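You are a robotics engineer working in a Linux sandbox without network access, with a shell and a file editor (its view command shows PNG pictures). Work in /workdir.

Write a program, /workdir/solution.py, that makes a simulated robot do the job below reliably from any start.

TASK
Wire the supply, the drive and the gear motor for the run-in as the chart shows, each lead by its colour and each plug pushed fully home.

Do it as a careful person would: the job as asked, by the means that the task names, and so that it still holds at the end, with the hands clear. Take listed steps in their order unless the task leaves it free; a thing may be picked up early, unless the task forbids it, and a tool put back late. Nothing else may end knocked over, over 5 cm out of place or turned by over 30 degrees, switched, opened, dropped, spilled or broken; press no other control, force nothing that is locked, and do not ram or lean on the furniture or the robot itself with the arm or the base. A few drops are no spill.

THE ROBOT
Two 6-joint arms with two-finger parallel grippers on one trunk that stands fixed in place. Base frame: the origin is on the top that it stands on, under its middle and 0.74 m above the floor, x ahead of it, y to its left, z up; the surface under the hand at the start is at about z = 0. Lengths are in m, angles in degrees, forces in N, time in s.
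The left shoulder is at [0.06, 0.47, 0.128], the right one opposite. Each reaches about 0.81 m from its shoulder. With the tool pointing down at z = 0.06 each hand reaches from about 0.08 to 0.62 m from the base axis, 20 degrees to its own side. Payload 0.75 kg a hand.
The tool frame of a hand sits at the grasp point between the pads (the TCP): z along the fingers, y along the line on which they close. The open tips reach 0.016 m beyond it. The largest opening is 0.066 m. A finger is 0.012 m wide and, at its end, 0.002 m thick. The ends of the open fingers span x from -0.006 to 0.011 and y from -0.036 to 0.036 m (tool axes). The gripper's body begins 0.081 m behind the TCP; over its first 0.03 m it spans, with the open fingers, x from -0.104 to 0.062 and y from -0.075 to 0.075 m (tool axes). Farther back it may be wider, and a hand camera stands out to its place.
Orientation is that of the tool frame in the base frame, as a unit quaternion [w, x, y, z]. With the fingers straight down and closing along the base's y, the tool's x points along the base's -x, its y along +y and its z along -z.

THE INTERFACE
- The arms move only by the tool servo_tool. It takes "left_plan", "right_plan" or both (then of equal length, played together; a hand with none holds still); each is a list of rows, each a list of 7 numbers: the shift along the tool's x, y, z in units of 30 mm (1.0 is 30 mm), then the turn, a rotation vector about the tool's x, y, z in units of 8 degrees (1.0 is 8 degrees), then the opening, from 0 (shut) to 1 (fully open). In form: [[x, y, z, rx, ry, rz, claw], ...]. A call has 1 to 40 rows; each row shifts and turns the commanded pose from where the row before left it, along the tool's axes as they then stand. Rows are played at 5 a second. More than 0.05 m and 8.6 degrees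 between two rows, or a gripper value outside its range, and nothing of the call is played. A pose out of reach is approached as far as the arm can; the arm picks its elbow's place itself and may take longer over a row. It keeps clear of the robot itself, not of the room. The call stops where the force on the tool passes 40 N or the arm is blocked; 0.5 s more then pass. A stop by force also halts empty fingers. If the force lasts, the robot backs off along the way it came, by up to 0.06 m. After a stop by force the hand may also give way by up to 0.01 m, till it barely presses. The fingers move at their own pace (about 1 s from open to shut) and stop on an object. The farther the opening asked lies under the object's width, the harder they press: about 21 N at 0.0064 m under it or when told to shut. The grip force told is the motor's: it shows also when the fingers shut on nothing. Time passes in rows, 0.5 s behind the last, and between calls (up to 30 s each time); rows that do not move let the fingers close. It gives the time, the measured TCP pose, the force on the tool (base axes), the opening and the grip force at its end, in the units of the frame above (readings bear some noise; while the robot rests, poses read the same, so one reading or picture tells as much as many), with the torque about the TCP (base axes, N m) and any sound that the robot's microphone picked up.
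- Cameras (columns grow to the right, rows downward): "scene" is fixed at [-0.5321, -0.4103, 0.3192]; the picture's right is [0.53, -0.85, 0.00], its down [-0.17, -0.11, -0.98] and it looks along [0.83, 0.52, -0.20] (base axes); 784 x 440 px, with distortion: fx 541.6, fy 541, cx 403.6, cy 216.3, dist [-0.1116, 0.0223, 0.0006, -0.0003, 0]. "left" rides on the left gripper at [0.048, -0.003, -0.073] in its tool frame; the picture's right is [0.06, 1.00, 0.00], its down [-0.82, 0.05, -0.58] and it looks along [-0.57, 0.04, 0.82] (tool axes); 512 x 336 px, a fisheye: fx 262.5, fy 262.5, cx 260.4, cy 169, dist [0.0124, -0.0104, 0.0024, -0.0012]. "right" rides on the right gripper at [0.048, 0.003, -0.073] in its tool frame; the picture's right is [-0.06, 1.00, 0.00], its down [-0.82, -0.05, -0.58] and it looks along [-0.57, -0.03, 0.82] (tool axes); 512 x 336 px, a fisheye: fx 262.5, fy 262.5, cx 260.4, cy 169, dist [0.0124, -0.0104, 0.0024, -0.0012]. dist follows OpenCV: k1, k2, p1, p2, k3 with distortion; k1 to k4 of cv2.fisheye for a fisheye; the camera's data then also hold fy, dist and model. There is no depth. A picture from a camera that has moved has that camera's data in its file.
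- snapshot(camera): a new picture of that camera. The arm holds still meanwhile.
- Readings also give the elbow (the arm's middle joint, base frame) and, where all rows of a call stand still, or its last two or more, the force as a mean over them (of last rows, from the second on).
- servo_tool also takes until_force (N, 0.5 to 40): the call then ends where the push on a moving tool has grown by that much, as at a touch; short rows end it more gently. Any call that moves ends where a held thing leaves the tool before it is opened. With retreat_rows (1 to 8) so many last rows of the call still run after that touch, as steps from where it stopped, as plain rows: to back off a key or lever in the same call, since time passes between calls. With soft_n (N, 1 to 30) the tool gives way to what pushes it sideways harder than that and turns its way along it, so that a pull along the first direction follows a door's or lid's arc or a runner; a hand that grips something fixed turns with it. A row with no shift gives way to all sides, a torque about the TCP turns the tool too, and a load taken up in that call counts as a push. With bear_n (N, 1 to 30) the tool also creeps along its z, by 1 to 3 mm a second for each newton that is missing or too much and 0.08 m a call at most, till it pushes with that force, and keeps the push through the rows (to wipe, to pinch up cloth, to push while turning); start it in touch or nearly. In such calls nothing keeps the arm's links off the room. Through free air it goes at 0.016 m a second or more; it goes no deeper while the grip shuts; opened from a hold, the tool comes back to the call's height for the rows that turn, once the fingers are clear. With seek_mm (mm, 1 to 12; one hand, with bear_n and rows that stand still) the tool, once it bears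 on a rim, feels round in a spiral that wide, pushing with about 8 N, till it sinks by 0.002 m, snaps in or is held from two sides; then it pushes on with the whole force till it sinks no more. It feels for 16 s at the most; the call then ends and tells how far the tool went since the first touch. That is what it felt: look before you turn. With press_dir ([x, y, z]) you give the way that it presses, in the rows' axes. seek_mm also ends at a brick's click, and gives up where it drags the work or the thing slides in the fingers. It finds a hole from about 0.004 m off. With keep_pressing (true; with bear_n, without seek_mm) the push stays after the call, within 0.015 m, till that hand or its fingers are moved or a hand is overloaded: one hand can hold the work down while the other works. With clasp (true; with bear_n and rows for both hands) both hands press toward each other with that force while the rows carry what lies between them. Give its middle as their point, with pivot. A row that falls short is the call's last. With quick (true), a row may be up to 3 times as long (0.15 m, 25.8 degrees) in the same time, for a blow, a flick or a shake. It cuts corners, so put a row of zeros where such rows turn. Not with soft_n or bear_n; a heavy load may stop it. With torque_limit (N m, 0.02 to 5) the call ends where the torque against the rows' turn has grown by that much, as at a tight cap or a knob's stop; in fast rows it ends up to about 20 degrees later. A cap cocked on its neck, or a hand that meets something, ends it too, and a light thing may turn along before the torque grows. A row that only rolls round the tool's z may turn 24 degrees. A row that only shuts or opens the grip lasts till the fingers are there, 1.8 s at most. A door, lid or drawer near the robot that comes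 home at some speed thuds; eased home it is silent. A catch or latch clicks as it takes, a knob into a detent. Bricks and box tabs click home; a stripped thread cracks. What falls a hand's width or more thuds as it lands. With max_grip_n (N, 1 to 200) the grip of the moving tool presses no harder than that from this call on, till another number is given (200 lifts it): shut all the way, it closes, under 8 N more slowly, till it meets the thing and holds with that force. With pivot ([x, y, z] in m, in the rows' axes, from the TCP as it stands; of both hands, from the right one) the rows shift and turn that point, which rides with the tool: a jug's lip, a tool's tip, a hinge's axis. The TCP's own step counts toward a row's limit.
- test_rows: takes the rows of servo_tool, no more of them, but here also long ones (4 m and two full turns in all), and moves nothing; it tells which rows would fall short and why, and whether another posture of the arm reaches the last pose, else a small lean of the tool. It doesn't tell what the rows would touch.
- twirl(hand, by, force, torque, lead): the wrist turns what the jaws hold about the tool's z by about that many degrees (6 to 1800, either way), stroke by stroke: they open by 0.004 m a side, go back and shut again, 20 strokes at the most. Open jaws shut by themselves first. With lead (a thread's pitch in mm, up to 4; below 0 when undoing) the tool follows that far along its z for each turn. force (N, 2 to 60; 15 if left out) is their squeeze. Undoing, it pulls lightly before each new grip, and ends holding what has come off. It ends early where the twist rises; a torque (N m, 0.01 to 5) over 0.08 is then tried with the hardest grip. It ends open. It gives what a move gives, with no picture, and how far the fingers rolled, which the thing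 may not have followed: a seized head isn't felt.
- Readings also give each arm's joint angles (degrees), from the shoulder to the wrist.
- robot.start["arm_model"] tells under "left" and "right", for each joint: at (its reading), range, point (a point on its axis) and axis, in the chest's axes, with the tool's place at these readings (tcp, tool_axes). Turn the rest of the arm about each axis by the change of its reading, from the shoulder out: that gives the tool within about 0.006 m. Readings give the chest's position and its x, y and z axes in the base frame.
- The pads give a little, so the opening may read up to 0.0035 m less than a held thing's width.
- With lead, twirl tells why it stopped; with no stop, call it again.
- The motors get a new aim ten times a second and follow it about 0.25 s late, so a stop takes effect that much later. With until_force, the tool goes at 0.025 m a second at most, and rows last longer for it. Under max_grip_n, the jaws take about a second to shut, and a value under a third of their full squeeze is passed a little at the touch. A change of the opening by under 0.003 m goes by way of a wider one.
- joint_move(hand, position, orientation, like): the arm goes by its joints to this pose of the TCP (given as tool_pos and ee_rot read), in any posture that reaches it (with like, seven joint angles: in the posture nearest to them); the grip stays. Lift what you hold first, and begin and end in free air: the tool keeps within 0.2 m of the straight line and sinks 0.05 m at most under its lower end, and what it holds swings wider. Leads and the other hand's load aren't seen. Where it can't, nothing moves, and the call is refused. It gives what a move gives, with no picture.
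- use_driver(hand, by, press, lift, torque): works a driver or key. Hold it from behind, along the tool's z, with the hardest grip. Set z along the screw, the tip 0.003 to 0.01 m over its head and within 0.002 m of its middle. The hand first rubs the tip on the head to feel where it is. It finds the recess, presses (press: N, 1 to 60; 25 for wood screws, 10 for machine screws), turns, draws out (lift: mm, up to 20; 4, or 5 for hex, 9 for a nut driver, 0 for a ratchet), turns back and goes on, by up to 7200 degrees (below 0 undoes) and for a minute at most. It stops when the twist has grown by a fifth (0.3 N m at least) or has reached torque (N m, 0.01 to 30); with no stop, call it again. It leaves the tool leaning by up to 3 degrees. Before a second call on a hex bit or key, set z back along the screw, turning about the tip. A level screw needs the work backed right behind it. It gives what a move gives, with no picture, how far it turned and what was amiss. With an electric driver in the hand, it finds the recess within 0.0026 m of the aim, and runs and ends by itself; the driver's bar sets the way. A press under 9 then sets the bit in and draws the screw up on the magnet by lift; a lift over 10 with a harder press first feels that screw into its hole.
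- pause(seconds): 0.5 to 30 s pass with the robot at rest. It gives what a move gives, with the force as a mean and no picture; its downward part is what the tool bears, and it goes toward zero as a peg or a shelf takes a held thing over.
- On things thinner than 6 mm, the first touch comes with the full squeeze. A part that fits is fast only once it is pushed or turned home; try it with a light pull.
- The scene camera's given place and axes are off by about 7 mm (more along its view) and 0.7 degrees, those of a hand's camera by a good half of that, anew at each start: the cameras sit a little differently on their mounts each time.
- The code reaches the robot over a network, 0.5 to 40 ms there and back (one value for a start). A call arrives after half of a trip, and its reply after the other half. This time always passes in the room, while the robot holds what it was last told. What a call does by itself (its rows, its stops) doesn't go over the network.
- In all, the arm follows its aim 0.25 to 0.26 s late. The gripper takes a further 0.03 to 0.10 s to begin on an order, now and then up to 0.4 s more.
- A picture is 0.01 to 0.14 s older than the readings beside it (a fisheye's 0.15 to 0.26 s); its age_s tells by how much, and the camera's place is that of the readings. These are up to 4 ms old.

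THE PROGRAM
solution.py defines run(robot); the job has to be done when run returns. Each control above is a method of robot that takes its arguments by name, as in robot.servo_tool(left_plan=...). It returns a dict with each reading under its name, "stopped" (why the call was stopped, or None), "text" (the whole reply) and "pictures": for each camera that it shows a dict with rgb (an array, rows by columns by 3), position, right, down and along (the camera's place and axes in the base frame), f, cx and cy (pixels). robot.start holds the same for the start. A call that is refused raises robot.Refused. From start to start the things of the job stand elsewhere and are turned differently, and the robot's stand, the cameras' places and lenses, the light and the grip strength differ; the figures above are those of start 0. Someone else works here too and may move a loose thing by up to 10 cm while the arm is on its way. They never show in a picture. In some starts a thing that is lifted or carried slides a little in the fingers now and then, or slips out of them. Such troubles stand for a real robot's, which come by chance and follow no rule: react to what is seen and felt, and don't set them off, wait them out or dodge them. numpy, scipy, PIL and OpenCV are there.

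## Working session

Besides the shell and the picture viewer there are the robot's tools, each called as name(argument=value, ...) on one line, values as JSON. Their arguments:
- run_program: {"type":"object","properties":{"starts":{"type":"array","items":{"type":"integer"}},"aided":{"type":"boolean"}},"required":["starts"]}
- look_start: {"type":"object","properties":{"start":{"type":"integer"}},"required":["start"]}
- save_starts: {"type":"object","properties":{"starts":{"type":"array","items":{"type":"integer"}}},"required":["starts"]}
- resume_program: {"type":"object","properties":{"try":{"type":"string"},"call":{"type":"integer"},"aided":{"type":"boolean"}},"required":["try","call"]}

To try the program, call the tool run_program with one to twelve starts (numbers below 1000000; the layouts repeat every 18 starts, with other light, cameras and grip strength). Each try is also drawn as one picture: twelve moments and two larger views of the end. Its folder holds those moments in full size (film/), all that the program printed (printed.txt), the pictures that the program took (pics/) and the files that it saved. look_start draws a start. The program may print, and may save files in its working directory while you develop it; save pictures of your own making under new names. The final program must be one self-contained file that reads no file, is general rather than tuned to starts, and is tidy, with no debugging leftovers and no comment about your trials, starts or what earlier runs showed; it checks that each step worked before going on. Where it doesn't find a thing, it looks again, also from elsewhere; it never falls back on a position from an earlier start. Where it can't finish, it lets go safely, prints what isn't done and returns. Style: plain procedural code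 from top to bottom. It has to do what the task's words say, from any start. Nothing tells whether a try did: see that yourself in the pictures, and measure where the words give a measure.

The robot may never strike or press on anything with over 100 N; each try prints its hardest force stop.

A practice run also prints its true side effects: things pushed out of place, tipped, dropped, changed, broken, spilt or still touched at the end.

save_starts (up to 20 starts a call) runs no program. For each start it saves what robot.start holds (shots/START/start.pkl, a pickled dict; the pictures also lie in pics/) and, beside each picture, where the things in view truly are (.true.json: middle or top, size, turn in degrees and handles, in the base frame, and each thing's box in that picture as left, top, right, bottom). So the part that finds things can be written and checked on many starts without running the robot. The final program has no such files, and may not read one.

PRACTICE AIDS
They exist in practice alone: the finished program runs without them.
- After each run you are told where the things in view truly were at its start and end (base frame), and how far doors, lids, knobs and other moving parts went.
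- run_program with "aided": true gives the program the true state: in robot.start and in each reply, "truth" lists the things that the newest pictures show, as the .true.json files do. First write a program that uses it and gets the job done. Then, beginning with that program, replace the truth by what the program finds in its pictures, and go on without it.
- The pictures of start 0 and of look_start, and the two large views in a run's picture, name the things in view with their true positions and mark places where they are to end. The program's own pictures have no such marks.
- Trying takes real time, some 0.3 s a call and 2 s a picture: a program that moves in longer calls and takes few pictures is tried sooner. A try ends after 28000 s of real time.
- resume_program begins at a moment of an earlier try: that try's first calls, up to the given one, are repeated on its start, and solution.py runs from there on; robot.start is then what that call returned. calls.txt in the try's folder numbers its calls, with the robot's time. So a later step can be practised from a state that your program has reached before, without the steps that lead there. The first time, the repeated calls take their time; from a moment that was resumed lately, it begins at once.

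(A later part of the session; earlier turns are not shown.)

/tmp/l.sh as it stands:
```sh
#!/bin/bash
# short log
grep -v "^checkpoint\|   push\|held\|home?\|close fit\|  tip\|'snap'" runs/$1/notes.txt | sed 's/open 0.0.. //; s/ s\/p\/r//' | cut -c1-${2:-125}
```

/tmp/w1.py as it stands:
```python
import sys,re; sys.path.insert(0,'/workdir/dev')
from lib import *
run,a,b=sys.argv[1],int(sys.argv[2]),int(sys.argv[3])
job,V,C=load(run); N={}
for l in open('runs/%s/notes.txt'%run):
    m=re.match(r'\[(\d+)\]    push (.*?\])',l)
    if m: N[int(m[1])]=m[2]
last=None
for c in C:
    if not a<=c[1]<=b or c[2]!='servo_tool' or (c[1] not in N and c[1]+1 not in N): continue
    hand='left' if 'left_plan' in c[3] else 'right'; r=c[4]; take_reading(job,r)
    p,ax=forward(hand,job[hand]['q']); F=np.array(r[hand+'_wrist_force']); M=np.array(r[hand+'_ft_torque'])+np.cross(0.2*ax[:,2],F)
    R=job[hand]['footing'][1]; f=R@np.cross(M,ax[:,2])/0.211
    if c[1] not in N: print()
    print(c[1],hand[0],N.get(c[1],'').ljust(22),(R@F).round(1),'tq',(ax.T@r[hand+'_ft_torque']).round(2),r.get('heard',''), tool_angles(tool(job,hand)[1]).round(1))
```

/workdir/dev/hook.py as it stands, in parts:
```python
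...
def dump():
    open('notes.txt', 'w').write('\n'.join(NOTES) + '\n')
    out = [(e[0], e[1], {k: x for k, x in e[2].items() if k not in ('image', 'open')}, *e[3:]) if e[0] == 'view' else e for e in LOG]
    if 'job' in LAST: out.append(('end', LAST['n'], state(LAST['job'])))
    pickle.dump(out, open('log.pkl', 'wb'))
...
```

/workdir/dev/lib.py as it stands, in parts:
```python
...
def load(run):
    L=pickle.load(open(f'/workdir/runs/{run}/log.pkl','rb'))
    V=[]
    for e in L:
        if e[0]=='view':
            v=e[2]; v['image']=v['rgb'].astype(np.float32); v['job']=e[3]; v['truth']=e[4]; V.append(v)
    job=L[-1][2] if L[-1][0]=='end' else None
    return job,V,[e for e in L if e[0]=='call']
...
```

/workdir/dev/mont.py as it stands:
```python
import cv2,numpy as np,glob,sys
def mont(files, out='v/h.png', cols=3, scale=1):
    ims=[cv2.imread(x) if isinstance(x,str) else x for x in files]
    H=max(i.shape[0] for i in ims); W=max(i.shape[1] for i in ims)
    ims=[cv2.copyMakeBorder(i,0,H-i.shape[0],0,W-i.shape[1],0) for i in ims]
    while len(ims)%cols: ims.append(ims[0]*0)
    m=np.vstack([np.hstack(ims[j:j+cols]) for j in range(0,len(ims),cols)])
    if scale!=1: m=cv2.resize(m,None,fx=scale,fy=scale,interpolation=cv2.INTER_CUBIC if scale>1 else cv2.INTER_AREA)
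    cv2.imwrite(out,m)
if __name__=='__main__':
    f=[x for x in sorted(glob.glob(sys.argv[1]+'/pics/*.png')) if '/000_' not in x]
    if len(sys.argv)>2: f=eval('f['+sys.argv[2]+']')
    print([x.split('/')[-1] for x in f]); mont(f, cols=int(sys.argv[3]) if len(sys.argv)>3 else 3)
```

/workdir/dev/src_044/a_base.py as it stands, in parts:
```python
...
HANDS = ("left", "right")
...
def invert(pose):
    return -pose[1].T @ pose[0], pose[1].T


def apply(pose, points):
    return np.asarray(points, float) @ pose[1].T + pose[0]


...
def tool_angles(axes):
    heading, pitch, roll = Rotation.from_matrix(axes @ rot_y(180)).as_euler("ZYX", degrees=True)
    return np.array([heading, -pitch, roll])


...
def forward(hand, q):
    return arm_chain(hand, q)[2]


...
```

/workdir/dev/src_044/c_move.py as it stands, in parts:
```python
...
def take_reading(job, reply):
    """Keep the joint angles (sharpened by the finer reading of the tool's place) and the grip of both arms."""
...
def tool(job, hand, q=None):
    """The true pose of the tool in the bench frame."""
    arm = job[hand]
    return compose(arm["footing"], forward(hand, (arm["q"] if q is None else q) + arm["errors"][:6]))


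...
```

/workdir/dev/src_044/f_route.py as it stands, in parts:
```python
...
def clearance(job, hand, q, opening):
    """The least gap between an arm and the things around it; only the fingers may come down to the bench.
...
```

View /workdir/v/h.png

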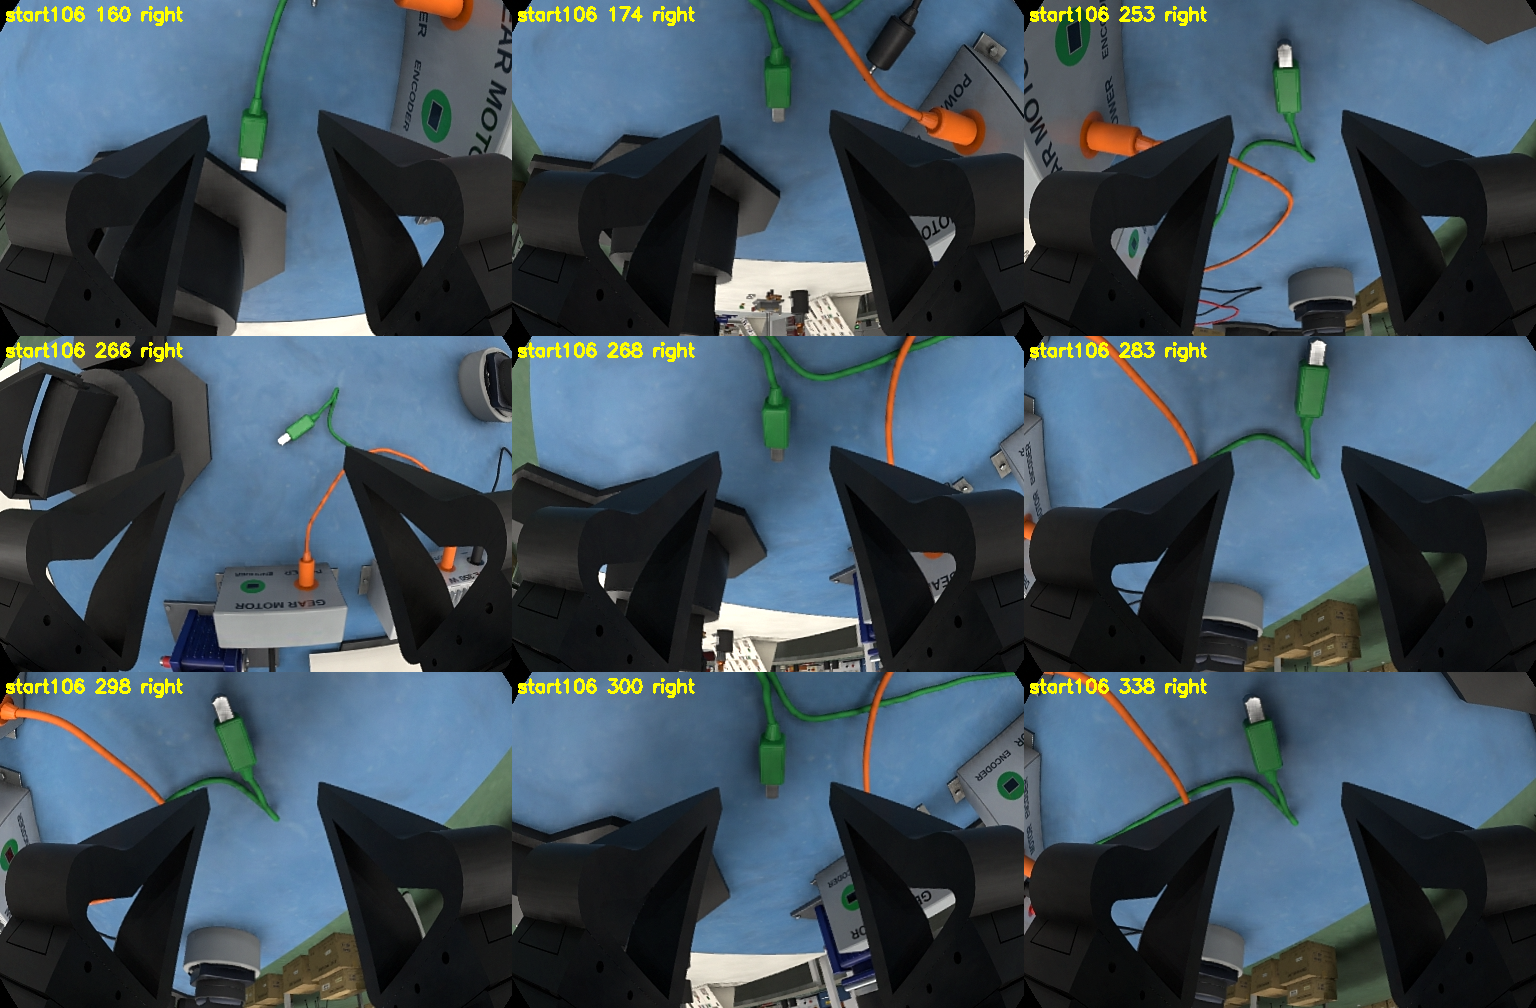

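```bash
cd /workdir; for r in runs/04*_start{16,34,15,33,105} runs/03[5-9]_start{16,34,15,33}; do [ -d $r ] && echo "== $r" && /tmp/l.sh ${r#runs/} 150 | grep -A4 "GRIP.*green" | grep -v "^--\|shut" | head -16; done 2>/dev/null
```

```text
== runs/042_start34
[160] GRIP right green motor ENCODER body [-0.095 -0.298] -102 164 -21 -5 cost 4.0
[168] pull [-0.0948 -0.2999] to [-0.07  -0.289  0.115] -78 end [-0.0291  0.0491] -> [-0.0326  0.0348] 76
[191] == LEAD green 5 [0, 0, 0, 0] {'black': -1.0, 'green': -3.4}
[194] survey left -0.11 0.06 0 [([-0.03, 0.02], 84, 0, 0.93)]
[194] GRIP right green None cable [-0.064 -0.076] 60 0 15 0 cost 6.4
[202] lay down at [-0.1502 -0.1637  0.0173] [35.5308 15.      0.    ] 
[209] survey right -0.13 0.1 -20 [([-0.094, -0.098], 38, 0, 1.0)]
[209] == LEAD green 5 [0, 0, 0, 1] {'black': -1.0, 'green': -4.1}
[209] GRIP right green ENCODER body [-0.094 -0.098] 38 0 19 0 cost 0.5
[236] == LEAD black 6 [0, 0, 0, 0] {'black': -1.0}
[236] GRIP left black 0 V body [-0.038  0.154] 76 0 14 -11 cost 0.8
== runs/042_start33
[157] GRIP right green motor ENCODER body [-0.096 -0.289] -100 0 19 0 cost 0.0
[165] pull [-0.0963 -0.2886] to [-0.07  -0.309  0.115] -78 end [-0.0348  0.0626] -> [-0.0435  0.0174] 78
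[185] == LEAD green 5 [0, 0, 0, 0] {'black': -1.0, 'green': -3.4}
[187] survey right -0.11 0.06 0 [([-0.026, 0.011], 73, 0, 0.97)]
[187] GRIP right green None body [-0.026  0.011] 73 0 10 -20 cost 4.1
[195] lay down at [-0.1247  0.0011  0.0205] [ 93.4512   9.3913 -20.2836] 
[202] survey right -0.13 0.1 -20 []
[204] survey right -0.11 0.06 0 [([-0.119, 0.001], 85, 0, 1.0)]
[204] GRIP right green ENCODER body [-0.119  0.001] 85 0 19 0 cost 0.0
[234] == LEAD black 6 [0, 0, 0, 0] {'black': -1.0}
[234] GRIP left black 0 V body [-0.035  0.199] 87 -16 30 -11 cost 2.2
== runs/044_start105
[188] GRIP right green motor ENCODER body [-0.09  -0.242] -85 0 19 0 cost 0.0
[196] pull [-0.0903 -0.242 ] to [-0.1   -0.329  0.115] -78 end [-0.1014  0.113 ] -> [-0.1053  0.0017] 86
[217] == LEAD green 5 [0, 0, 4, 0] {'orange': 0.5, 'green': -1.3}
[219] survey right -0.11 0.06 0 [([-0.101, 0.003], 91, 0, 0.93)]
[219] GRIP right green ENCODER body [-0.101  0.003] 91 0 19 0 cost 0.0
[248] == LEAD orange 6 [0, 0, 4, 0] {'orange': 0.3}
[248] GRIP right orange None cable [-0.094 -0.042] 70 0 0 0 cost 2.2
[250] not there [([-0.149, 0.171], 164, 0, 1.0), ([-0.089, -0.075], -97, 0, 0.95)]
```

```bash
cd /workdir; grep -H "GRIP left orange MOTOR" runs/044_*/notes.txt | cut -c1-150; export OMP_NUM_THREADS=1;  timeout 200 python3 /tmp/w1.py 044_start173 100 150 | cut -c1-130;  timeout 200 python3 /tmp/w1.py 044_start119 70 140 | cut -c1-130
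```

```text
runs/044_start101/notes.txt:[101] GRIP left orange MOTOR body [-0.076 -0.193] 83 s/p/r 0 2 -5 open 0.024 cost 3.8
runs/044_start101/notes.txt:[177] GRIP left orange MOTOR body [-0.067 -0.305] 46 s/p/r 0 5 0 open 0.024 cost 2.8
runs/044_start101/notes.txt:[282] GRIP left orange MOTOR body [-0.076 -0.186] 32 s/p/r 0 2 0 open 0.031 cost 3.5
runs/044_start101/notes.txt:[462] GRIP left orange MOTOR body [-0.138 -0.305] -28 s/p/r 27 5 0 open 0.032 cost 5.7
runs/044_start101/notes.txt:[534] GRIP left orange MOTOR body [-0.109 -0.284] 3 s/p/r 0 5 0 open 0.024 cost 3.5
runs/044_start101/notes.txt:[544] GRIP left orange MOTOR body [-0.103 -0.28 ] 4 s/p/r -8 5 0 open 0.026 cost 4.2
runs/044_start11/notes.txt:[87] GRIP left orange MOTOR body [-0.063 -0.181] 73 s/p/r -8 5 -5 open 0.026 cost 3.9
runs/044_start119/notes.txt:[86] GRIP left orange MOTOR body [-0.091 -0.19 ] 88 s/p/r -27 5 0 open 0.032 cost 5.4
runs/044_start137/notes.txt:[86] GRIP left orange MOTOR body [-0.074 -0.188] 81 s/p/r 8 2 -5 open 0.026 cost 4.4
runs/044_start155/notes.txt:[85] GRIP left orange MOTOR body [-0.076 -0.192] 83 s/p/r 0 2 -5 open 0.024 cost 4.2
runs/044_start155/notes.txt:[157] GRIP left orange MOTOR body [-0.062 -0.306] 52 s/p/r 0 5 0 open 0.024 cost 2.9
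runs/044_start155/notes.txt:[484] GRIP left orange MOTOR body [-0.051 -0.181] 3 s/p/r -27 5 0 open 0.032 cost 5.3
runs/044_start155/notes.txt:[488] GRIP left orange MOTOR body [-0.049 -0.176] 8 s/p/r -27 5 0 open 0.032 cost 8.9
runs/044_start173/notes.txt:[106] GRIP left orange MOTOR body [-0.071 -0.182] 78 s/p/r 0 5 -5 open 0.024 cost 3.9
runs/044_start173/notes.txt:[197] GRIP left orange MOTOR body [-0.074 -0.303] 4 s/p/r 0 5 0 open 0.024 cost 3.2
runs/044_start173/notes.txt:[298] GRIP left orange MOTOR body [-0.077 -0.21 ] 9 s/p/r 0 5 0 open 0.024 cost 3.4
runs/044_start173/notes.txt:[386] GRIP left orange MOTOR body [-0.079 -0.308] -24 s/p/r 8 5 -11 open 0.026 cost 4.6
runs/044_start191/notes.txt:[85] GRIP left orange MOTOR body [-0.078 -0.192] 84 s/p/r 8 2 -5 open 0.026 cost 4.3
runs/044_start191/notes.txt:[190] GRIP left orange MOTOR body [-0.073 -0.303] 80 s/p/r 0 5 -5 open 0.031 cost 2.9
runs/044_start29/notes.txt:[101] GRIP left orange MOTOR body [-0.078 -0.186] 98 s/p/r 0 2 -5 open 0.024 cost 3.8
runs/044_start29/notes.txt:[181] GRIP left orange MOTOR body [-0.079 -0.318] 22 s/p/r 0 5 0 open 0.024 cost 2.9
runs/044_start29/notes.txt:[360] GRIP left orange MOTOR body [-0.077 -0.302] -16 s/p/r 8 5 0 open 0.026 cost 3.6
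runs/044_start29/notes.txt:[457] GRIP left orange MOTOR body [-0.078 -0.298] -26 s/p/r 27 5 11 open 0.032 cost 6.0
runs/044_start29/notes.txt:[537] GRIP left orange MOTOR body [-0.11  -0.277] -5 s/p/r 0 5 5 open 0.024 cost 3.4
runs/044_start47/notes.txt:[85] GRIP left orange MOTOR body [-0.075 -0.19 ] 83 s/p/r 0 2 -5 open 0.031 cost 3.6
runs/044_start47/notes.txt:[167] GRIP left orange MOTOR body [-0.066 -0.306] 48 s/p/r 0 5 0 open 0.024 cost 3.0
runs/044_start47/notes.txt:[264] GRIP left orange MOTOR body [-0.097 -0.32 ] 7 s/p/r 0 5 0 open 0.024 cost 3.9
runs/044_start47/notes.txt:[372] GRIP left orange MOTOR body [-0.079 -0.3  ] 10 s/p/r 0 5 0 open 0.031 cost 2.6

123 l                        [ 6.2 -3.6 -0.4] tq [-0.1   0.16 -0.02]  [-2.2  4.5 24.8]
124 l 2 [ 0.7  0.3 -0.5]     [-11.8   8.1  -2.2] tq [ 0.13 -0.13 -0.02]  [-2.4  3.8 25.1]
125 l 6 [ 2.   0.3 -0.5]     [-14.2  11.9  -3.4] tq [ 0.03 -0.08 -0.12]  [-1.6  3.7 25.4]
126 l 9 [ 3.8  0.1 -0.2]     [-16.1  13.2  -2.1] tq [ 0.11  0.   -0.12]  [-1.5  3.4 25.5]
127 l 13 [ 3.7  0.3 -0.1]    [ 3.3 -8.5  0.2] tq [-0.11  0.02 -0.04]  [-1.4  3.1 25. ]
128 l 16 [ 4.   0.2 -0.3]    [-16.8   9.   -2.7] tq [ 0.13 -0.05 -0.04]  [-1.1  3.1 25. ]
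129 l 20 [ 4.2  0.1 -0.2]    [-15.8   4.5  -3.5] tq [0.03 0.06 0.01]  [-0.9  3.  24.9]
130 l 23 [ 5.4  0.4 -0.1]    [-14.1   1.5  -2.5] tq [-0.14  0.17  0.01]  [-0.4  2.6 24.9]
131 l 27 [5.8 0.5 0. ]       [-8.7 -6.7  4. ] tq [-0.2 -0.5  0.3]  [-1.2  2.  25.1]
132 l 30 [ 5.7  0.4 -0.3]    [-24.    1.2  13.6] tq [ 0.89 -1.53  0.53]  [-1.4  1.7 25.2]
133 l 34 [ 5.7  0.3 -0.3]    [-24.2   0.2  10.5] tq [ 0.32 -1.92  0.78]  [-1.7  1.2 25.3]
134 l 37 [ 5.6  0.3 -0.3]    [-17.5  -7.5   5.5] tq [-0.22 -1.02  0.69]  [-2.   0.8 25.3]

140 l                        [-11.1   7.8  -0.8] tq [ 0.2  -0.21 -0.01]  [-1.6  3.8 25. ]
141 l 2 [ 0.2 -0.3  0.3]     [-6.4  4.6 -3.3] tq [-0.08  0.09 -0.03]  [-1.2  3.9 25.1]
142 l 5 [ 0.3 -1.3  0.7]     [-13.1   9.2  -2.5] tq [-0.07  0.07 -0.1 ]  [-1.1  3.6 25.1]
143 l 9 [ 0.4 -2.2  1.3]     [-15.2  10.5  -2.5] tq [ 0.12 -0.07 -0.05]  [-1.   3.  25.4]
144 l 12 [ 0.5 -3.2  1.5]    [-19.4  12.7  -2. ] tq [ 0.14  0.01 -0.12]  [-0.1  2.9 25.5]
145 l 16 [ 0.4 -3.7  1.8]    [-19.7  10.7  -4.5] tq [ 0.04  0.15 -0.15]  [ 0.1  2.6 25.6]
146 l 19 [ 1.1 -4.7  4.1]    [-23.9  12.7  -2.9] tq [ 0.05  0.02 -0.23]  [ 0.8  2.3 25.9]

103 l                        [-1.5  0.5  2.3] tq [ 0.03  0.01 -0.02]  [-3.9  3.5 25.1]
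104 l 2 [ 2.1  0.5 -0.5]     [-13.8  12.1  -2.6] tq [ 0.13  0.03 -0.14]  [-3.4  3.7 25.2]
105 l 6 [ 2.2 -0.4  0.5]     [-9.8  8.9 -3.4] tq [-0.11  0.17 -0.22]  [-2.9  3.1 25.4]
106 l 9 [ 3.9 -0.8  1.5]     [-14.3  10.5  -2.9] tq [ 0.08  0.05 -0.15]  [-2.9  3.2 25.3]
107 l 13 [3.7 0.8 0.8]       [ 3.3 -8.3  2.2] tq [-0.02 -0.15 -0.03]  [-3.2  2.8 25.1]
108 l 16 [3.9 0.8 0.6]       [-16.4   8.2  -0.6] tq [ 0.08 -0.13 -0.09]  [-2.7  2.7 25.1]
109 l 20 [4.4 0.7 0.5]       [-17.8   6.6  -1. ] tq [ 0.1  -0.13  0.01]  [-2.4  2.1 25.2]
110 l 23 [ 5.   1.1 -0.4]    [-6.8 -4.9  2.9] tq [-0.02  0.04  0.03]  [-1.9  2.3 25.1]
111 l 27 [ 7.9  2.3 -2.2]    [-5.4 -5.4  2.9] tq [-0.12  0.2   0.01] snap [-2.1  2.4 25. ]
112 l 29 [ 9.   2.3 -2.1]    [-16.3   4.3  -4.8] tq [-0.02  0.25 -0.07]  [-1.9  2.1 25.1]
```

```bash
cd /workdir; export OMP_NUM_THREADS=1; cat > /tmp/c1.py <<'E'
import sys,re; sys.path.insert(0,'/workdir/dev')
from lib import *
import os
rows=[]
for d in sorted(glob.glob('runs/044_start*')+glob.glob('runs/043_start[24][97]')):
    run=os.path.basename(d)
    if int(run.split('start')[1])%18!=11: continue
    job,V,C=load(run); N={}; sock=None
    for l in open(d+'/notes.txt'):
        m=re.search(r'GRIP (\w+) (\w+) (.*) body',l)
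        if m: sock=m[3]
        m=re.match(r'\[(\d+)\]    push (.*?\])',l)
        if m: N[int(m[1])]=(sock,[float(x) for x in re.findall(r'-?\d+\.?\d*',m[2])])
    for c in C:
        if c[2]!='servo_tool' or c[1] not in N: continue
        hand='left' if 'left_plan' in c[3] else 'right'; r=c[4]; take_reading(job,r)
        p,ax=forward(hand,job[hand]['q'])
        rows.append(dict(run=run,n=c[1],hand=hand,sock=N[c[1]][0],push=N[c[1]][1],pose=tool(job,hand),F=ax.T@r[hand+'_wrist_force'],T=ax.T@r[hand+'_ft_torque'],Fb=job[hand]['footing'][1]@r[hand+'_wrist_force'],q=job[hand]['q'].copy(),heard=r.get('heard'),clear=clearance(dict(job,plugged=[]),hand,job[hand]['q'],0.015)))
    del V
pickle.dump(rows,open('/tmp/rows.pkl','wb'))
E
timeout 500 python3 /tmp/c1.py; cat > /tmp/c2.py <<'E'
import sys,re; sys.path.insert(0,'/workdir/dev')
from lib import *
rows=pickle.load(open('/tmp/rows.pkl','rb')); last=-9
for r in rows:
    if abs(r['T'][1])>0.55:
        if r['n']!=last+1:
            cy=-0.115 if r['hand']=='left' else 0.115
            print(r['run'][2:],r['n'],r['sock'],r['push'][:2],(r['pose'][0]*1000).round(1),tool_angles(r['pose'][1]).round(1),r['T'].round(2),'corner',(apply(invert(r['pose']),[0,cy,0.1])*1000).round(),'clr %.1f'%(r['clear']*1000))
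        last=r['n']
print()
for r in rows:
    if r['heard'] and r['sock'] in ('MOTOR','-','ENCODER','+'):
            cy=-0.115 if r['hand']=='left' else 0.115
            print(r['run'][2:],r['n'],r['sock'],r['push'][:2],(r['pose'][0]*1000).round(1),tool_angles(r['pose'][1]).round(1),r['T'].round(2),'corner',(apply(invert(r['pose']),[0,cy,0.1])*1000).round(),'clr %.1f'%(r['clear']*1000))
E
python3 /tmp/c2.py
```

```text
3_start29 129 MOTOR [26.0, 4.1] [-28.  -32.6  57.1] [ 0.5 -1.3 30. ] [-0.49 -0.81  0.35] corner [-26. -50. -79.] clr -1.7
3_start29 180 MOTOR [21.0, 3.2] [-27.8 -31.6  55.3] [ 0.3 -1.6 30.3] [ 0.27 -0.88  0.25] corner [-26. -49. -81.] clr -2.7
3_start29 192 MOTOR [18.0, 3.1] [-27.9 -31.6  55.1] [ 0.3 -1.7 30.1] [-0.37 -0.65  0.24] corner [-26. -49. -81.] clr -2.7
3_start29 289 MOTOR [25.0, 5.1] [-24.  -33.6  58.2] [-1.3  3.  30.1] [-0.21 -0.75  0.26] corner [-28. -50. -75.] clr 1.7
3_start29 308 MOTOR [23.0, 4.6] [-24.2 -33.   57. ] [-1.1  3.1 29.8] [-0.37 -0.73  0.39] corner [-28. -50. -77.] clr 1.0
3_start29 327 MOTOR [25.0, 3.8] [-24.4 -32.9  57.5] [-1.   2.9 29.8] [ 0.05 -0.69  0.39] corner [-28. -50. -76.] clr 1.2
3_start29 345 MOTOR [18.0, 4.6] [-24.1 -32.8  56.2] [-1.   3.5 30.1] [-0.45 -0.7   0.28] corner [-28. -50. -77.] clr 0.7
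3_start29 364 MOTOR [23.0, 3.8] [-24.2 -32.   56.2] [-1.1  2.9 29.9] [-0.27 -0.85  0.41] corner [-28. -50. -78.] clr 0.4
3_start29 475 0 V [25.0, 12.9] [-14.4 206.8  57.1] [  8.1   8.3 -40.8] [-0.14 -0.83 -0.37] corner [ -8. -98.  29.] clr 2.9
3_start29 557 MOTOR [29.0, 4.6] [-24.8 -32.4  56.7] [-0.8  2.5 29.9] [-0.47 -0.95  0.56] corner [-28. -50. -78.] clr 0.3
3_start29 693 24 V [25.0, 13.2] [-13.4 306.9  56.2] [  7.4   9.2 -40.9] [ 0.17 -0.87  0.07] corner [   4. -175.   92.] clr 3.1
3_start47 129 MOTOR [29.0, 4.5] [-24.4 -33.5  59.1] [-1.5  1.9 30.3] [ 0.06 -1.07  0.25] corner [-28. -50. -75.] clr 1.7
3_start47 148 MOTOR [26.0, 5.4] [-23.8 -32.9  58.3] [-2.   1.9 30. ] [-0.43 -0.67  0.49] corner [-28. -50. -76.] clr 1.4
3_start47 165 MOTOR [26.0, 4.6] [-24.6 -32.6  57.8] [-1.3  1.5 30. ] [-0.1  -0.75  0.43] corner [-28. -50. -77.] clr 0.5
3_start47 183 MOTOR [26.0, 3.5] [-24.9 -32.8  58.1] [-1.1  1.7 30.1] [ 0.18 -1.06  0.43] corner [-28. -50. -76.] clr 0.8
3_start47 199 MOTOR [26.0, 3.9] [-24.8 -33.3  59. ] [-1.1  1.5 30. ] [ 0.3  -1.48  0.5 ] corner [-27. -50. -75.] clr 1.3
3_start47 215 MOTOR [23.0, 4.0] [-24.6 -33.1  58.5] [-1.4  1.6 29.7] [-0.51 -0.91  0.44] corner [-28. -50. -76.] clr 1.3
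3_start47 288 MOTOR [12.0, 0.9] [-27.6 -33.2  58.4] [ 0.7 -0.4 30.7] [ 0.46 -0.78  0.29] corner [-26. -49. -78.] clr -1.2
3_start47 459 0 V [30.0, 12.1] [-14.6 206.5  56.9] [  7.9   8.1 -40.9] [-0.16 -0.96 -0.42] corner [ -8. -98.  29.] clr 2.7
3_start47 612 MOTOR [32.0, 8.1] [-21.2 -29.8  52.7] [-2.6  5.9 30. ] [ 0.69 -1.04  0.4 ] corner [-30. -51. -81.] clr 1.0
3_start47 632 MOTOR [40.0, 6.3] [-22.1 -30.1  53.3] [-2.4  4.7 30. ] [-0.25 -0.9   0.58] corner [-29. -50. -80.] clr 0.7
3_start47 648 MOTOR [31.0, 5.7] [-22.1 -29.8  52.4] [-2.2  4.9 29.9] [ 0.25 -0.6   0.27] corner [-29. -51. -81.] clr 0.5
3_start47 667 MOTOR [29.0, 5.5] [-22.1 -29.8  52.6] [-2.3  4.8 29.7] [-0.29 -0.67  0.36] corner [-29. -51. -81.] clr 0.7
3_start47 705 MOTOR [26.0, 3.9] [-24.  -32.1  56.9] [-1.7  1.8 30.2] [-0.47 -0.99  0.54] corner [-28. -50. -78.] clr 0.3
3_start47 723 MOTOR [21.0, 3.1] [-24.4 -32.2  56.1] [-1.   2.9 30. ] [ 0.13 -0.62  0.23] corner [-28. -50. -78.] clr 0.3
3_start47 739 MOTOR [22.0, 3.6] [-24.3 -32.1  56.2] [-1.5  2.2 29.9] [-0.23 -0.75  0.33] corner [-28. -50. -78.] clr 0.4
3_start47 751 MOTOR [4.0, -2.4] [-29.3 -32.9  56.6] [ 1.4 -2.6 30.3] [ 0.04 -0.57  0.21] corner [-25. -49. -80.] clr -3.1
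3_start47 786 MOTOR [19.0, 3.8] [-23.6 -31.5  55.4] [-1.7  2.7 30.2] [-0.51 -0.74  0.37] corner [-28. -50. -79.] clr -0.0
4_start101 125 MOTOR [32.0, 4.7] [-27.3 -31.9  57.5] [ 0.4 -0.6 24.9] [-0.15 -0.6   0.38] corner [-26. -58. -74.] clr 3.3
4_start101 144 MOTOR [28.0, 4.3] [-27.5 -31.2  57.5] [ 0.7 -0.7 24.7] [ 0.19 -1.13  0.57] corner [-26. -59. -74.] clr 2.7
4_start101 163 MOTOR [22.0, 3.8] [-27.7 -31.5  56.3] [ 1.3 -0.1 24.6] [-0.37 -0.65  0.31] corner [-26. -58. -75.] clr 2.0
4_start101 166 MOTOR [32.0, 2.9] [-28.4 -31.4  56.6] [ 1.  -1.4 24.5] [-0.13 -1.36  0.65] corner [-26. -58. -75.] clr 2.0
4_start101 213 MOTOR [21.0, 3.7] [-23.9 -30.4  55.2] [-2.   1.5 25. ] [-0.45 -0.73  0.31] corner [-28. -57. -75.] clr 3.3
4_start101 272 MOTOR [19.0, 2.7] [-23.4 -32.5  59. ] [-0.8  2.4 25.6] [ 0.73 -0.7   0.24] corner [-26. -57. -72.] clr 5.1
4_start101 306 MOTOR [29.0, 4.2] [-25.8 -30.5  56. ] [ 0.7  0.  19.9] [-0.17 -1.06  0.52] corner [-25. -65. -70.] clr 4.0
4_start101 323 MOTOR [29.0, 4.0] [-25.9 -30.3  56. ] [ 0.6 -0.4 19.6] [ 0.22 -0.66  0.38] corner [-25. -65. -70.] clr 4.2
4_start101 325 MOTOR [36.0, 4.1] [-25.7 -29.6  56.7] [-0.  -1.4 19.3] [ 0.27 -1.06  0.75] corner [-25. -66. -70.] clr 4.7
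4_start101 339 MOTOR [23.0, 3.0] [-26.3 -30.5  55.5] [ 1.1  0.1 19.6] [-0.23 -0.77  0.42] corner [-25. -65. -70.] clr 3.9
4_start101 489 MOTOR [33.0, 5.1] [-23.2 -33.5  60.4] [-0.6  2.3 24.8] [-0.22 -0.72  0.3 ] corner [-26. -58. -69.] clr 5.5
4_start101 505 MOTOR [29.0, 5.6] [-23.2 -33.1  59.7] [-0.7  2.3 24.9] [ 0.28 -1.32  0.5 ] corner [-26. -57. -70.] clr 5.5
4_start101 521 MOTOR [26.0, 4.8] [-23.6 -32.6  59.2] [-0.6  2.3 24.9] [ 0.35 -0.98  0.35] corner [-26. -58. -71.] clr 5.5
4_start101 570 MOTOR [40.0, 6.0] [-24.5 -32.6  58.8] [-0.8  0.7 24.4] [-0.2  -0.93  0.63] corner [-26. -58. -71.] clr 5.2
4_start11 112 MOTOR [33.0, 7.4] [-22.8 -31.7  57.8] [-2.5  1.3 25. ] [ 0.69 -0.94  0.33] corner [-27. -57. -72.] clr 4.9
4_start11 226 - [39.0, 12.2] [-14.8  36.6  57.3] [  7.8   7.7 -40.9] [-0.54 -1.04 -0.51] corner [-31.  32. -79.] clr 3.1
4_start11 320 0 V [28.0, 12.4] [-14.6 206.5  56.3] [  8.1   8.4 -41.1] [-0.61 -1.23 -0.35] corner [ -8. -98.  29.] clr 2.9
4_start11 518 24 V [22.0, 13.5] [-12.3 308.8  58.2] [  8.   10.2 -41. ] [-0.11 -1.07  0.15] corner [   7. -175.   94.] clr 2.7
4_start119 306 0 V [25.0, 13.0] [-12.6 206.6  55.6] [  8.3   9.  -41.1] [-0.38 -0.92 -0.37] corner [ -6. -99.  28.] clr 1.8
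4_start137 109 MOTOR [27.0, 8.6] [-25.6 -30.3  55.5] [-1.3 -0.7 25.4] [-0.06 -0.67  0.29] corner [-27. -57. -77.] clr 1.7
4_start137 292 0 V [25.0, 12.2] [-14.4 206.9  57.1] [  8.    8.2 -40.7] [-0.18 -0.83 -0.33] corner [ -8. -98.  29.] clr 2.6
4_start137 416 + [35.0, 14.7] [-12.9  86.3  56.3] [  8.1  14.8 -31. ] [0.08 0.59 0.  ] corner [-27.   3. -46.] clr 2.9
4_start155 109 MOTOR [30.0, 5.3] [-26.6 -31.1  56.7] [ 0.2 -0.5 24.8] [-0.32 -1.11  0.59] corner [-26. -58. -75.] clr 2.4
4_start155 125 MOTOR [29.0, 4.7] [-27.4 -30.9  55.6] [ 1.1 -0.6 24.7] [-0.27 -1.02  0.52] corner [-25. -58. -76.] clr 1.2
4_start155 145 MOTOR [29.0, 3.6] [-27.7 -31.2  56.3] [ 1.  -0.9 24.4] [ 0.01 -0.74  0.43] corner [-26. -59. -75.] clr 1.7
4_start155 205 MOTOR [28.0, 4.0] [-23.1 -31.8  59.1] [-1.5  1.  24.5] [-0.25 -1.09  0.59] corner [-26. -58. -71.] clr 4.9
4_start155 207 MOTOR [35.0, 3.8] [-23.2 -31.7  59.6] [-1.8  0.2 24.4] [-0.59 -0.66  0.73] corner [-26. -58. -71.] clr 4.7
4_start155 221 MOTOR [25.0, 3.0] [-24.  -32.5  58.7] [-0.   1.9 24.6] [ 0.47 -1.15  0.36] corner [-25. -58. -71.] clr 4.7
4_start155 237 MOTOR [12.0, 2.2] [-24.1 -31.9  57.2] [-0.5  2.2 26. ] [ 0.4  -0.76  0.28] corner [-26. -56. -74.] clr 3.1
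4_start155 248 MOTOR [11.0, 1.1] [-23.6 -32.3  58.2] [-0.5  2.3 25.5] [ 0.1  -0.7   0.18] corner [-26. -57. -72.] clr 4.4
4_start173 132 MOTOR [30.0, 5.7] [-24.3 -31.5  56.8] [-1.4  1.7 25.2] [ 0.89 -1.53  0.53] corner [-28. -57. -74.] clr 4.3
4_start173 162 MOTOR [32.0, 4.1] [-24.6 -31.7  58.2] [-0.7  1.2 24.7] [ 0.05 -0.77  0.4 ] corner [-27. -58. -72.] clr 4.4
4_start173 178 MOTOR [25.0, 4.1] [-25.2 -31.   56.4] [-0.   2.2 24.7] [ 0.44 -0.56  0.28] corner [-27. -58. -74.] clr 3.3
4_start173 221 MOTOR [23.0, 4.3] [-24.1 -31.4  56. ] [-0.3  3.5 24.9] [-0.08 -0.62  0.26] corner [-27. -58. -74.] clr 3.9
4_start173 240 MOTOR [26.0, 4.1] [-24.2 -31.6  57.5] [-0.5  2.4 24.9] [ 0.74 -1.02  0.47] corner [-27. -58. -73.] clr 4.2
4_start173 322 MOTOR [29.0, 4.7] [-24.6 -30.8  55.4] [-0.6  2.3 24.8] [-0.28 -0.78  0.38] corner [-27. -58. -75.] clr 3.2
4_start173 339 MOTOR [30.0, 3.7] [-24.7 -31.1  56.7] [-0.5  2.  24.8] [-0.06 -1.13  0.44] corner [-27. -58. -74.] clr 3.6
4_start173 357 MOTOR [30.0, 3.6] [-24.9 -30.2  55.6] [-1.   1.4 24.9] [-0.16 -1.4   0.78] corner [-27. -58. -75.] clr 2.9
4_start173 414 MOTOR [34.0, 4.9] [-23.8 -32.1  58.1] [-0.8  2.  24.7] [-0.06 -0.75  0.45] corner [-26. -58. -72.] clr 4.8
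4_start173 432 MOTOR [29.0, 4.1] [-24.  -32.2  58.2] [-0.5  2.  24.7] [ 0.29 -0.61  0.31] corner [-26. -58. -72.] clr 4.7
4_start173 449 MOTOR [25.0, 4.5] [-23.9 -31.8  57.8] [-0.8  2.2 24.7] [ 0.47 -0.64  0.3 ] corner [-27. -58. -72.] clr 4.6
4_start173 577 0 V [36.0, 10.8] [-16.5 208.4  59. ] [  6.3   7.4 -40.7] [ 0.12 -0.59 -0.48] corner [-11. -98.  32.] clr 1.9
4_start191 110 MOTOR [36.0, 6.6] [-27.1 -30.9  57.5] [-0.2 -1.5 25. ] [-0.21 -0.78  0.47] corner [-26. -58. -75.] clr 2.7
4_start191 140 MOTOR [26.0, 7.0] [-26.4 -29.5  54.6] [-0.9 -1.8 25.1] [ 0.4  -0.6   0.27] corner [-26. -57. -78.] clr 0.6
4_start191 214 MOTOR [29.0, 4.8] [-23.8 -31.5  57.7] [-0.9  2.1 25. ] [ 0.14 -0.59  0.29] corner [-27. -58. -73.] clr 4.3
4_start191 216 MOTOR [36.0, 4.6] [-23.8 -31.5  58.1] [-1.5  1.2 25.1] [ 0.64 -1.44  0.69] corner [-27. -57. -73.] clr 4.6
4_start191 231 MOTOR [26.0, 4.3] [-24.  -31.3  56.4] [-0.8  2.2 25. ] [ 0.22 -0.76  0.33] corner [-27. -58. -74.] clr 3.7
4_start191 249 MOTOR [26.0, 5.0] [-23.5 -31.3  57. ] [-1.   2.  24.9] [-0.26 -0.62  0.35] corner [-26. -58. -73.] clr 3.8
4_start191 327 - [40.0, 12.3] [-14.7  34.2  57.8] [  6.1   9.3 -30.5] [-0.3  -0.82 -0.29] corner [-30.  49. -73.] clr 3.6
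4_start191 574 0 V [32.0, 10.1] [-16.5 212.3  63.5] [  5.9   7.3 -41.1] [-0.8  -1.37 -0.48] corner [-11. -98.  38.] clr 0.9
4_start29 126 MOTOR [30.0, 4.9] [-26.6 -30.9  57. ] [-0.7 -0.8 25.2] [ 0.36 -0.89  0.32] corner [-27. -57. -75.] clr 3.1
4_start29 142 MOTOR [26.0, 4.1] [-27.3 -30.9  56. ] [ 0.8  0.1 24.8] [ 0.24 -0.56  0.2 ] corner [-26. -58. -75.] clr 2.0
4_start29 159 MOTOR [23.0, 3.8] [-27.3 -30.6  54.2] [ 0.8  0.1 24.8] [-0.47 -0.86  0.44] corner [-26. -58. -77.] clr 1.2
4_start29 248 MOTOR [11.0, 0.7] [-24.6 -30.9  56.2] [-1.5  1.3 25.5] [ 0.06 -0.75  0.23] corner [-28. -57. -75.] clr 3.4
4_start29 322 0 V [30.0, 11.2] [-14.8 206.7  56.5] [  7.6   7.8 -41. ] [-0.12 -1.23 -0.56] corner [ -8. -98.  29.] clr 2.2
4_start29 337 0 V [24.0, 11.9] [-13.7 206.7  56.3] [  8.3   8.6 -41.2] [-0.09 -0.69 -0.38] corner [ -7. -98.  28.] clr 2.7
4_start29 384 MOTOR [29.0, 3.8] [-25.1 -31.5  55.1] [ 0.5  3.4 24.5] [ 0.29 -0.72  0.23] corner [-27. -58. -74.] clr 3.2
4_start29 404 MOTOR [30.0, 4.5] [-24.3 -31.3  56. ] [-1.   2.2 24.6] [ 0.49 -0.74  0.41] corner [-27. -58. -74.] clr 3.9
4_start29 421 MOTOR [32.0, 3.8] [-24.6 -31.3  56.2] [-1.1  1.9 24.6] [ 0.24 -1.29  0.43] corner [-28. -58. -74.] clr 4.2
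4_start29 478 MOTOR [19.0, 1.2] [-32.3 -39.5  65.5] [ 0.6  2.  25.9] [-0.31  0.57 -0.21] corner [-33. -54. -63.] clr 14.0
4_start29 561 MOTOR [33.0, 6.0] [-24.2 -31.6  57.7] [-1.3  1.6 24.9] [-0.08 -0.85  0.45] corner [-27. -58. -73.] clr 4.8
4_start29 578 MOTOR [32.0, 5.6] [-24.3 -31.7  57.7] [-0.8  1.7 24.7] [ 0.2  -0.93  0.49] corner [-27. -58. -72.] clr 4.5
4_start47 107 MOTOR [26.0, 5.5] [-26.5 -30.6  55.8] [-0.3 -0.4 25.2] [-0.36 -0.96  0.4 ] corner [-27. -57. -76.] clr 2.2
4_start47 136 MOTOR [26.0, 4.1] [-27.1 -30.5  56.6] [-0.4 -1.4 24.9] [ 0.35 -0.82  0.37] corner [-27. -58. -75.] clr 2.3
4_start47 154 MOTOR [26.0, 3.4] [-27.8 -31.4  56.6] [ 0.4 -1.2 24.9] [ 0.28 -1.11  0.42] corner [-26. -58. -75.] clr 2.5
4_start47 215 MOTOR [24.0, 4.9] [-23.5 -31.2  57.4] [-2.   1.3 24.8] [ 0.06 -0.97  0.46] corner [-27. -58. -73.] clr 4.5
4_start47 235 MOTOR [32.0, 3.1] [-24.4 -31.3  58.1] [-0.4  1.5 23.9] [ 0.04 -0.76  0.59] corner [-26. -60. -72.] clr 4.1
4_start47 251 MOTOR [26.0, 3.2] [-24.4 -32.1  58.6] [-0.4  1.8 24.5] [ 0.22 -1.19  0.51] corner [-26. -58. -71.] clr 4.8
4_start47 253 MOTOR [33.0, 2.9] [-24.6 -32.   58.7] [-0.3  1.3 24.2] [-0.14 -0.84  0.53] corner [-26. -59. -71.] clr 4.8
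4_start47 309 MOTOR [29.0, 5.7] [-24.9 -31.   55.7] [ 0.1  2.7 24.5] [ 0.73 -0.73  0.34] corner [-27. -59. -74.] clr 3.1
4_start47 324 MOTOR [25.0, 5.3] [-24.  -32.3  57.9] [-0.2  2.5 24.7] [ 0.04 -0.98  0.48] corner [-26. -58. -72.] clr 4.6
4_start47 398 MOTOR [27.0, 4.6] [-24.4 -32.2  56.9] [ 0.1  3.6 25. ] [ 0.07 -0.88  0.22] corner [-27. -57. -73.] clr 4.5
4_start47 417 MOTOR [26.0, 5.0] [-24.2 -31.8  57.3] [-0.6  2.7 25. ] [-0.15 -0.6   0.34] corner [-27. -58. -73.] clr 4.6
4_start47 433 MOTOR [22.0, 4.7] [-24.1 -31.4  56.7] [-0.6  2.9 25.1] [ 0.28 -0.85  0.39] corner [-27. -58. -73.] clr 4.0
4_start47 491 - [43.0, 10.5] [-15.2  34.7  57.7] [  5.5   8.8 -30.5] [-0.51 -1.12 -0.48] corner [-29.  48. -73.] clr 3.9
4_start47 509 - [37.0, 10.2] [-15.5  35.1  57.2] [  4.8   9.6 -30.1] [-0.55 -0.89 -0.31] corner [-29.  48. -73.] clr 4.3
4_start47 529 - [40.0, 9.2] [-15.9  34.7  57.2] [  4.9   8.7 -30.3] [-0.6  -1.09 -0.55] corner [-29.  48. -73.] clr 4.1

3_start29 441 - [36.0, 10.9] [-15.5  38.5  59.5] [ 10.4  12.5 -41.2] [-0.01  0.32 -0.05] corner [-37.  33. -73.] clr 5.7
3_start29 593 MOTOR [15.0, 5.7] [-22.  -33.   56.1] [-3.4  7.9 30.7] [-0.16  0.19 -0.13] corner [-33. -49. -75.] clr 5.7
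3_start29 730 + [36.0, 13.4] [-14.1  86.7  57.7] [  8.1  15.1 -31. ] [-0.3  -0.15 -0.13] corner [-28.   4. -44.] clr 4.1
3_start47 423 - [32.0, 12.6] [-14.6  37.2  57.1] [ 10.1  13.5 -41.1] [-0.11  0.05 -0.11] corner [-37.  33. -75.] clr 4.6
4_start11 112 MOTOR [33.0, 7.4] [-22.8 -31.7  57.8] [-2.5  1.3 25. ] [ 0.69 -0.94  0.33] corner [-27. -57. -72.] clr 4.9
4_start11 287 - [32.0, 12.8] [-13.9  38.4  58.5] [ 10.9  13.  -41.4] [-0.02  0.25 -0.02] corner [-37.  32. -74.] clr 3.9
4_start11 359 ENCODER [33.0, 12.8] [-25.3 -82.7  60.3] [ 1.  -2.7 -1. ] [ 0.04 -0.06  0.03] corner [-23. -34. -40.] clr 6.5
4_start11 556 + [35.0, 13.9] [-14.8  89.   61.4] [  4.2   9.9 -30. ] [-0.26 -0.17 -0.19] corner [-23.   4. -43.] clr 0.1
4_start119 111 MOTOR [27.0, 7.9] [-24.6 -29.7  53.9] [-2.1  2.4 25. ] [-0.12  0.2   0.01] corner [-30. -57. -76.] clr 3.9
4_start119 274 - [37.0, 14.0] [-13.6  37.9  57.7] [ 10.8  12.7 -40.9] [-0.2  -0.22 -0.03] corner [-36.  32. -74.] clr 3.8
4_start119 365 ENCODER [33.0, 11.9] [-23.2 -82.7  54.9] [ 1.5 -2.8 -0.7] [-0.05 -0.1   0.13] corner [-20. -34. -46.] clr 2.4
4_start119 437 + [38.0, 14.1] [-13.4  85.9  56.3] [  8.2  14.6 -30.6] [-0.21 -0.08 -0.07] corner [-28.   4. -46.] clr 3.5
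4_start137 108 MOTOR [25.0, 8.5] [-25.7 -30.5  55. ] [-0.7  0.  25.2] [-0.2  -0.14  0.08] corner [-27. -57. -77.] clr 1.7
4_start137 261 - [33.0, 14.1] [-12.8  35.2  55. ] [ 11.1  13.8 -41.3] [-0.04  0.27 -0.07] corner [-38.  33. -78.] clr 2.7
4_start137 330 ENCODER [26.0, 10.9] [-29.1 -80.7  58.6] [-10.   -2.7  -0.3] [-0.17  0.44 -0.19] corner [-33. -29. -43.] clr 6.9
4_start137 416 + [35.0, 14.7] [-12.9  86.3  56.3] [  8.1  14.8 -31. ] [0.08 0.59 0.  ] corner [-27.   3. -46.] clr 2.9
4_start155 540 - [36.0, 12.8] [-14.7  38.   58.7] [ 10.6  12.7 -41. ] [-0.06  0.08 -0.05] corner [-37.  33. -74.] clr 4.9
4_start173 506 - [33.0, 13.2] [-14.5  38.3  59. ] [ 10.7  13.1 -40.9] [-0.15 -0.17 -0.13] corner [-37.  33. -73.] clr 4.5
4_start191 521 - [43.0, 13.1] [-18.5  40.6  63.2] [ 17.3  21.7 -43.1] [-0.25  0.3  -0.02] corner [-51.  35. -59.] clr 6.3
4_start29 289 - [33.0, 13.5] [-15.2  38.2  58.3] [ 10.2  13.2 -40.8] [-0.26  0.05 -0.12] corner [-37.  33. -73.] clr 5.3
```

```bash
cd /workdir; export OMP_NUM_THREADS=1; cat > /tmp/c3.py <<'E'
import sys,re; sys.path.insert(0,'/workdir/dev')
from lib import *
rows=pickle.load(open('/tmp/rows.pkl','rb'))
hit=[r for r in rows if r['T'][1]<-0.7 and abs(r['T'][2])>0.25]
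M=lambda r: np.array([1,1 if r['hand']=='right' else -1,1])
A=np.array([r['pose'][1][0]*M(r) for r in hit]); b=np.array([-r['pose'][0][0] for r in hit])
w=np.array([3 if r['hand']=='right' else 1 for r in hit])
x=np.linalg.lstsq(A*w[:,None],b*w,rcond=None)[0]; print(len(hit),x*1000,np.std(A@x-b)*1000)
for h in HANDS:
    print(h,np.median([r['T'][2]/r['T'][1] for r in hit if r['hand']==h]), np.percentile([apply(r['pose'],x*M(r))*1000 for r in hit if r['hand']==h],[5,50,95],axis=0))
free=[r for r in rows if abs(r['T'][1])<0.3]
for h in HANDS: print(h,np.percentile([apply(r['pose'],x*M(r))[0]*1000 for r in free if r['hand']==h],[50,90,97,100]))
print([(r['sock'],round(apply(r['pose'],x*M(r))[0]*1000,1)) for r in rows if r['heard']])
E
python3 /tmp/c3.py
```

```text
186 [-26.311  19.532 -57.077] 0.5234296065241507
left -0.49908217955614864 [[ -0.822 -79.255  96.122]
 [ -0.126 -73.898 100.332]
 [  0.951 -71.906 103.566]]
right 0.3945662519686726 [[ -0.413  81.848  89.86 ]
 [ -0.008 261.171  91.071]
 [  0.461 263.016 100.788]]
left [-3.714 -0.458  0.435  6.363]
right [-11.131  -3.46   -0.356   1.558]
[('-', np.float64(-6.1)), ('0 V', np.float64(-1.3)), ('motor POWER', np.float64(-2.0)), ('MOTOR', np.float64(-4.1)), ('24 V', np.float64(-0.2)), ('+', np.float64(-5.5)), ('-', np.float64(-5.6)), ('0 V', np.float64(-0.7)), ('motor POWER', np.float64(-7.0)), ('motor POWER', np.float64(3.3)), ('MOTOR', np.float64(0.7)), ('motor POWER', np.float64(-7.4)), ('-', np.float64(-5.2)), ('0 V', np.float64(-0.5)), ('ENCODER', np.float64(4.0)), ('motor ENCODER', np.float64(-65.2)), ('24 V', np.float64(-0.1)), ('+', np.float64(0.9)), ('MOTOR', np.float64(-1.7)), ('motor POWER', np.float64(-6.9)), ('-', np.float64(-4.8)), ('0 V', np.float64(0.5)), ('ENCODER', np.float64(6.4)), ('motor ENCODER',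 np.float64(-65.6)), ('+', np.float64(-4.5)), ('24 V', np.float64(-5.4)), ('MOTOR', np.float64(0.1)), ('motor POWER', np.float64(0.0)), ('-', np.float64(-4.8)), ('0 V', np.float64(-0.1)), ('ENCODER', np.float64(-3.9)), ('motor ENCODER', np.float64(-64.7)), ('+', np.float64(-4.0)), ('24 V', np.float64(-8.2)), ('motor POWER', np.float64(-6.8)), ('-', np.float64(-5.6)), ('-', np.float64(-5.8)), ('-', np.float64(-20.9)), ('-', np.float64(-6.1)), ('0 V', np.float64(-0.3)), ('motor POWER', np.float64(-6.9))]
```

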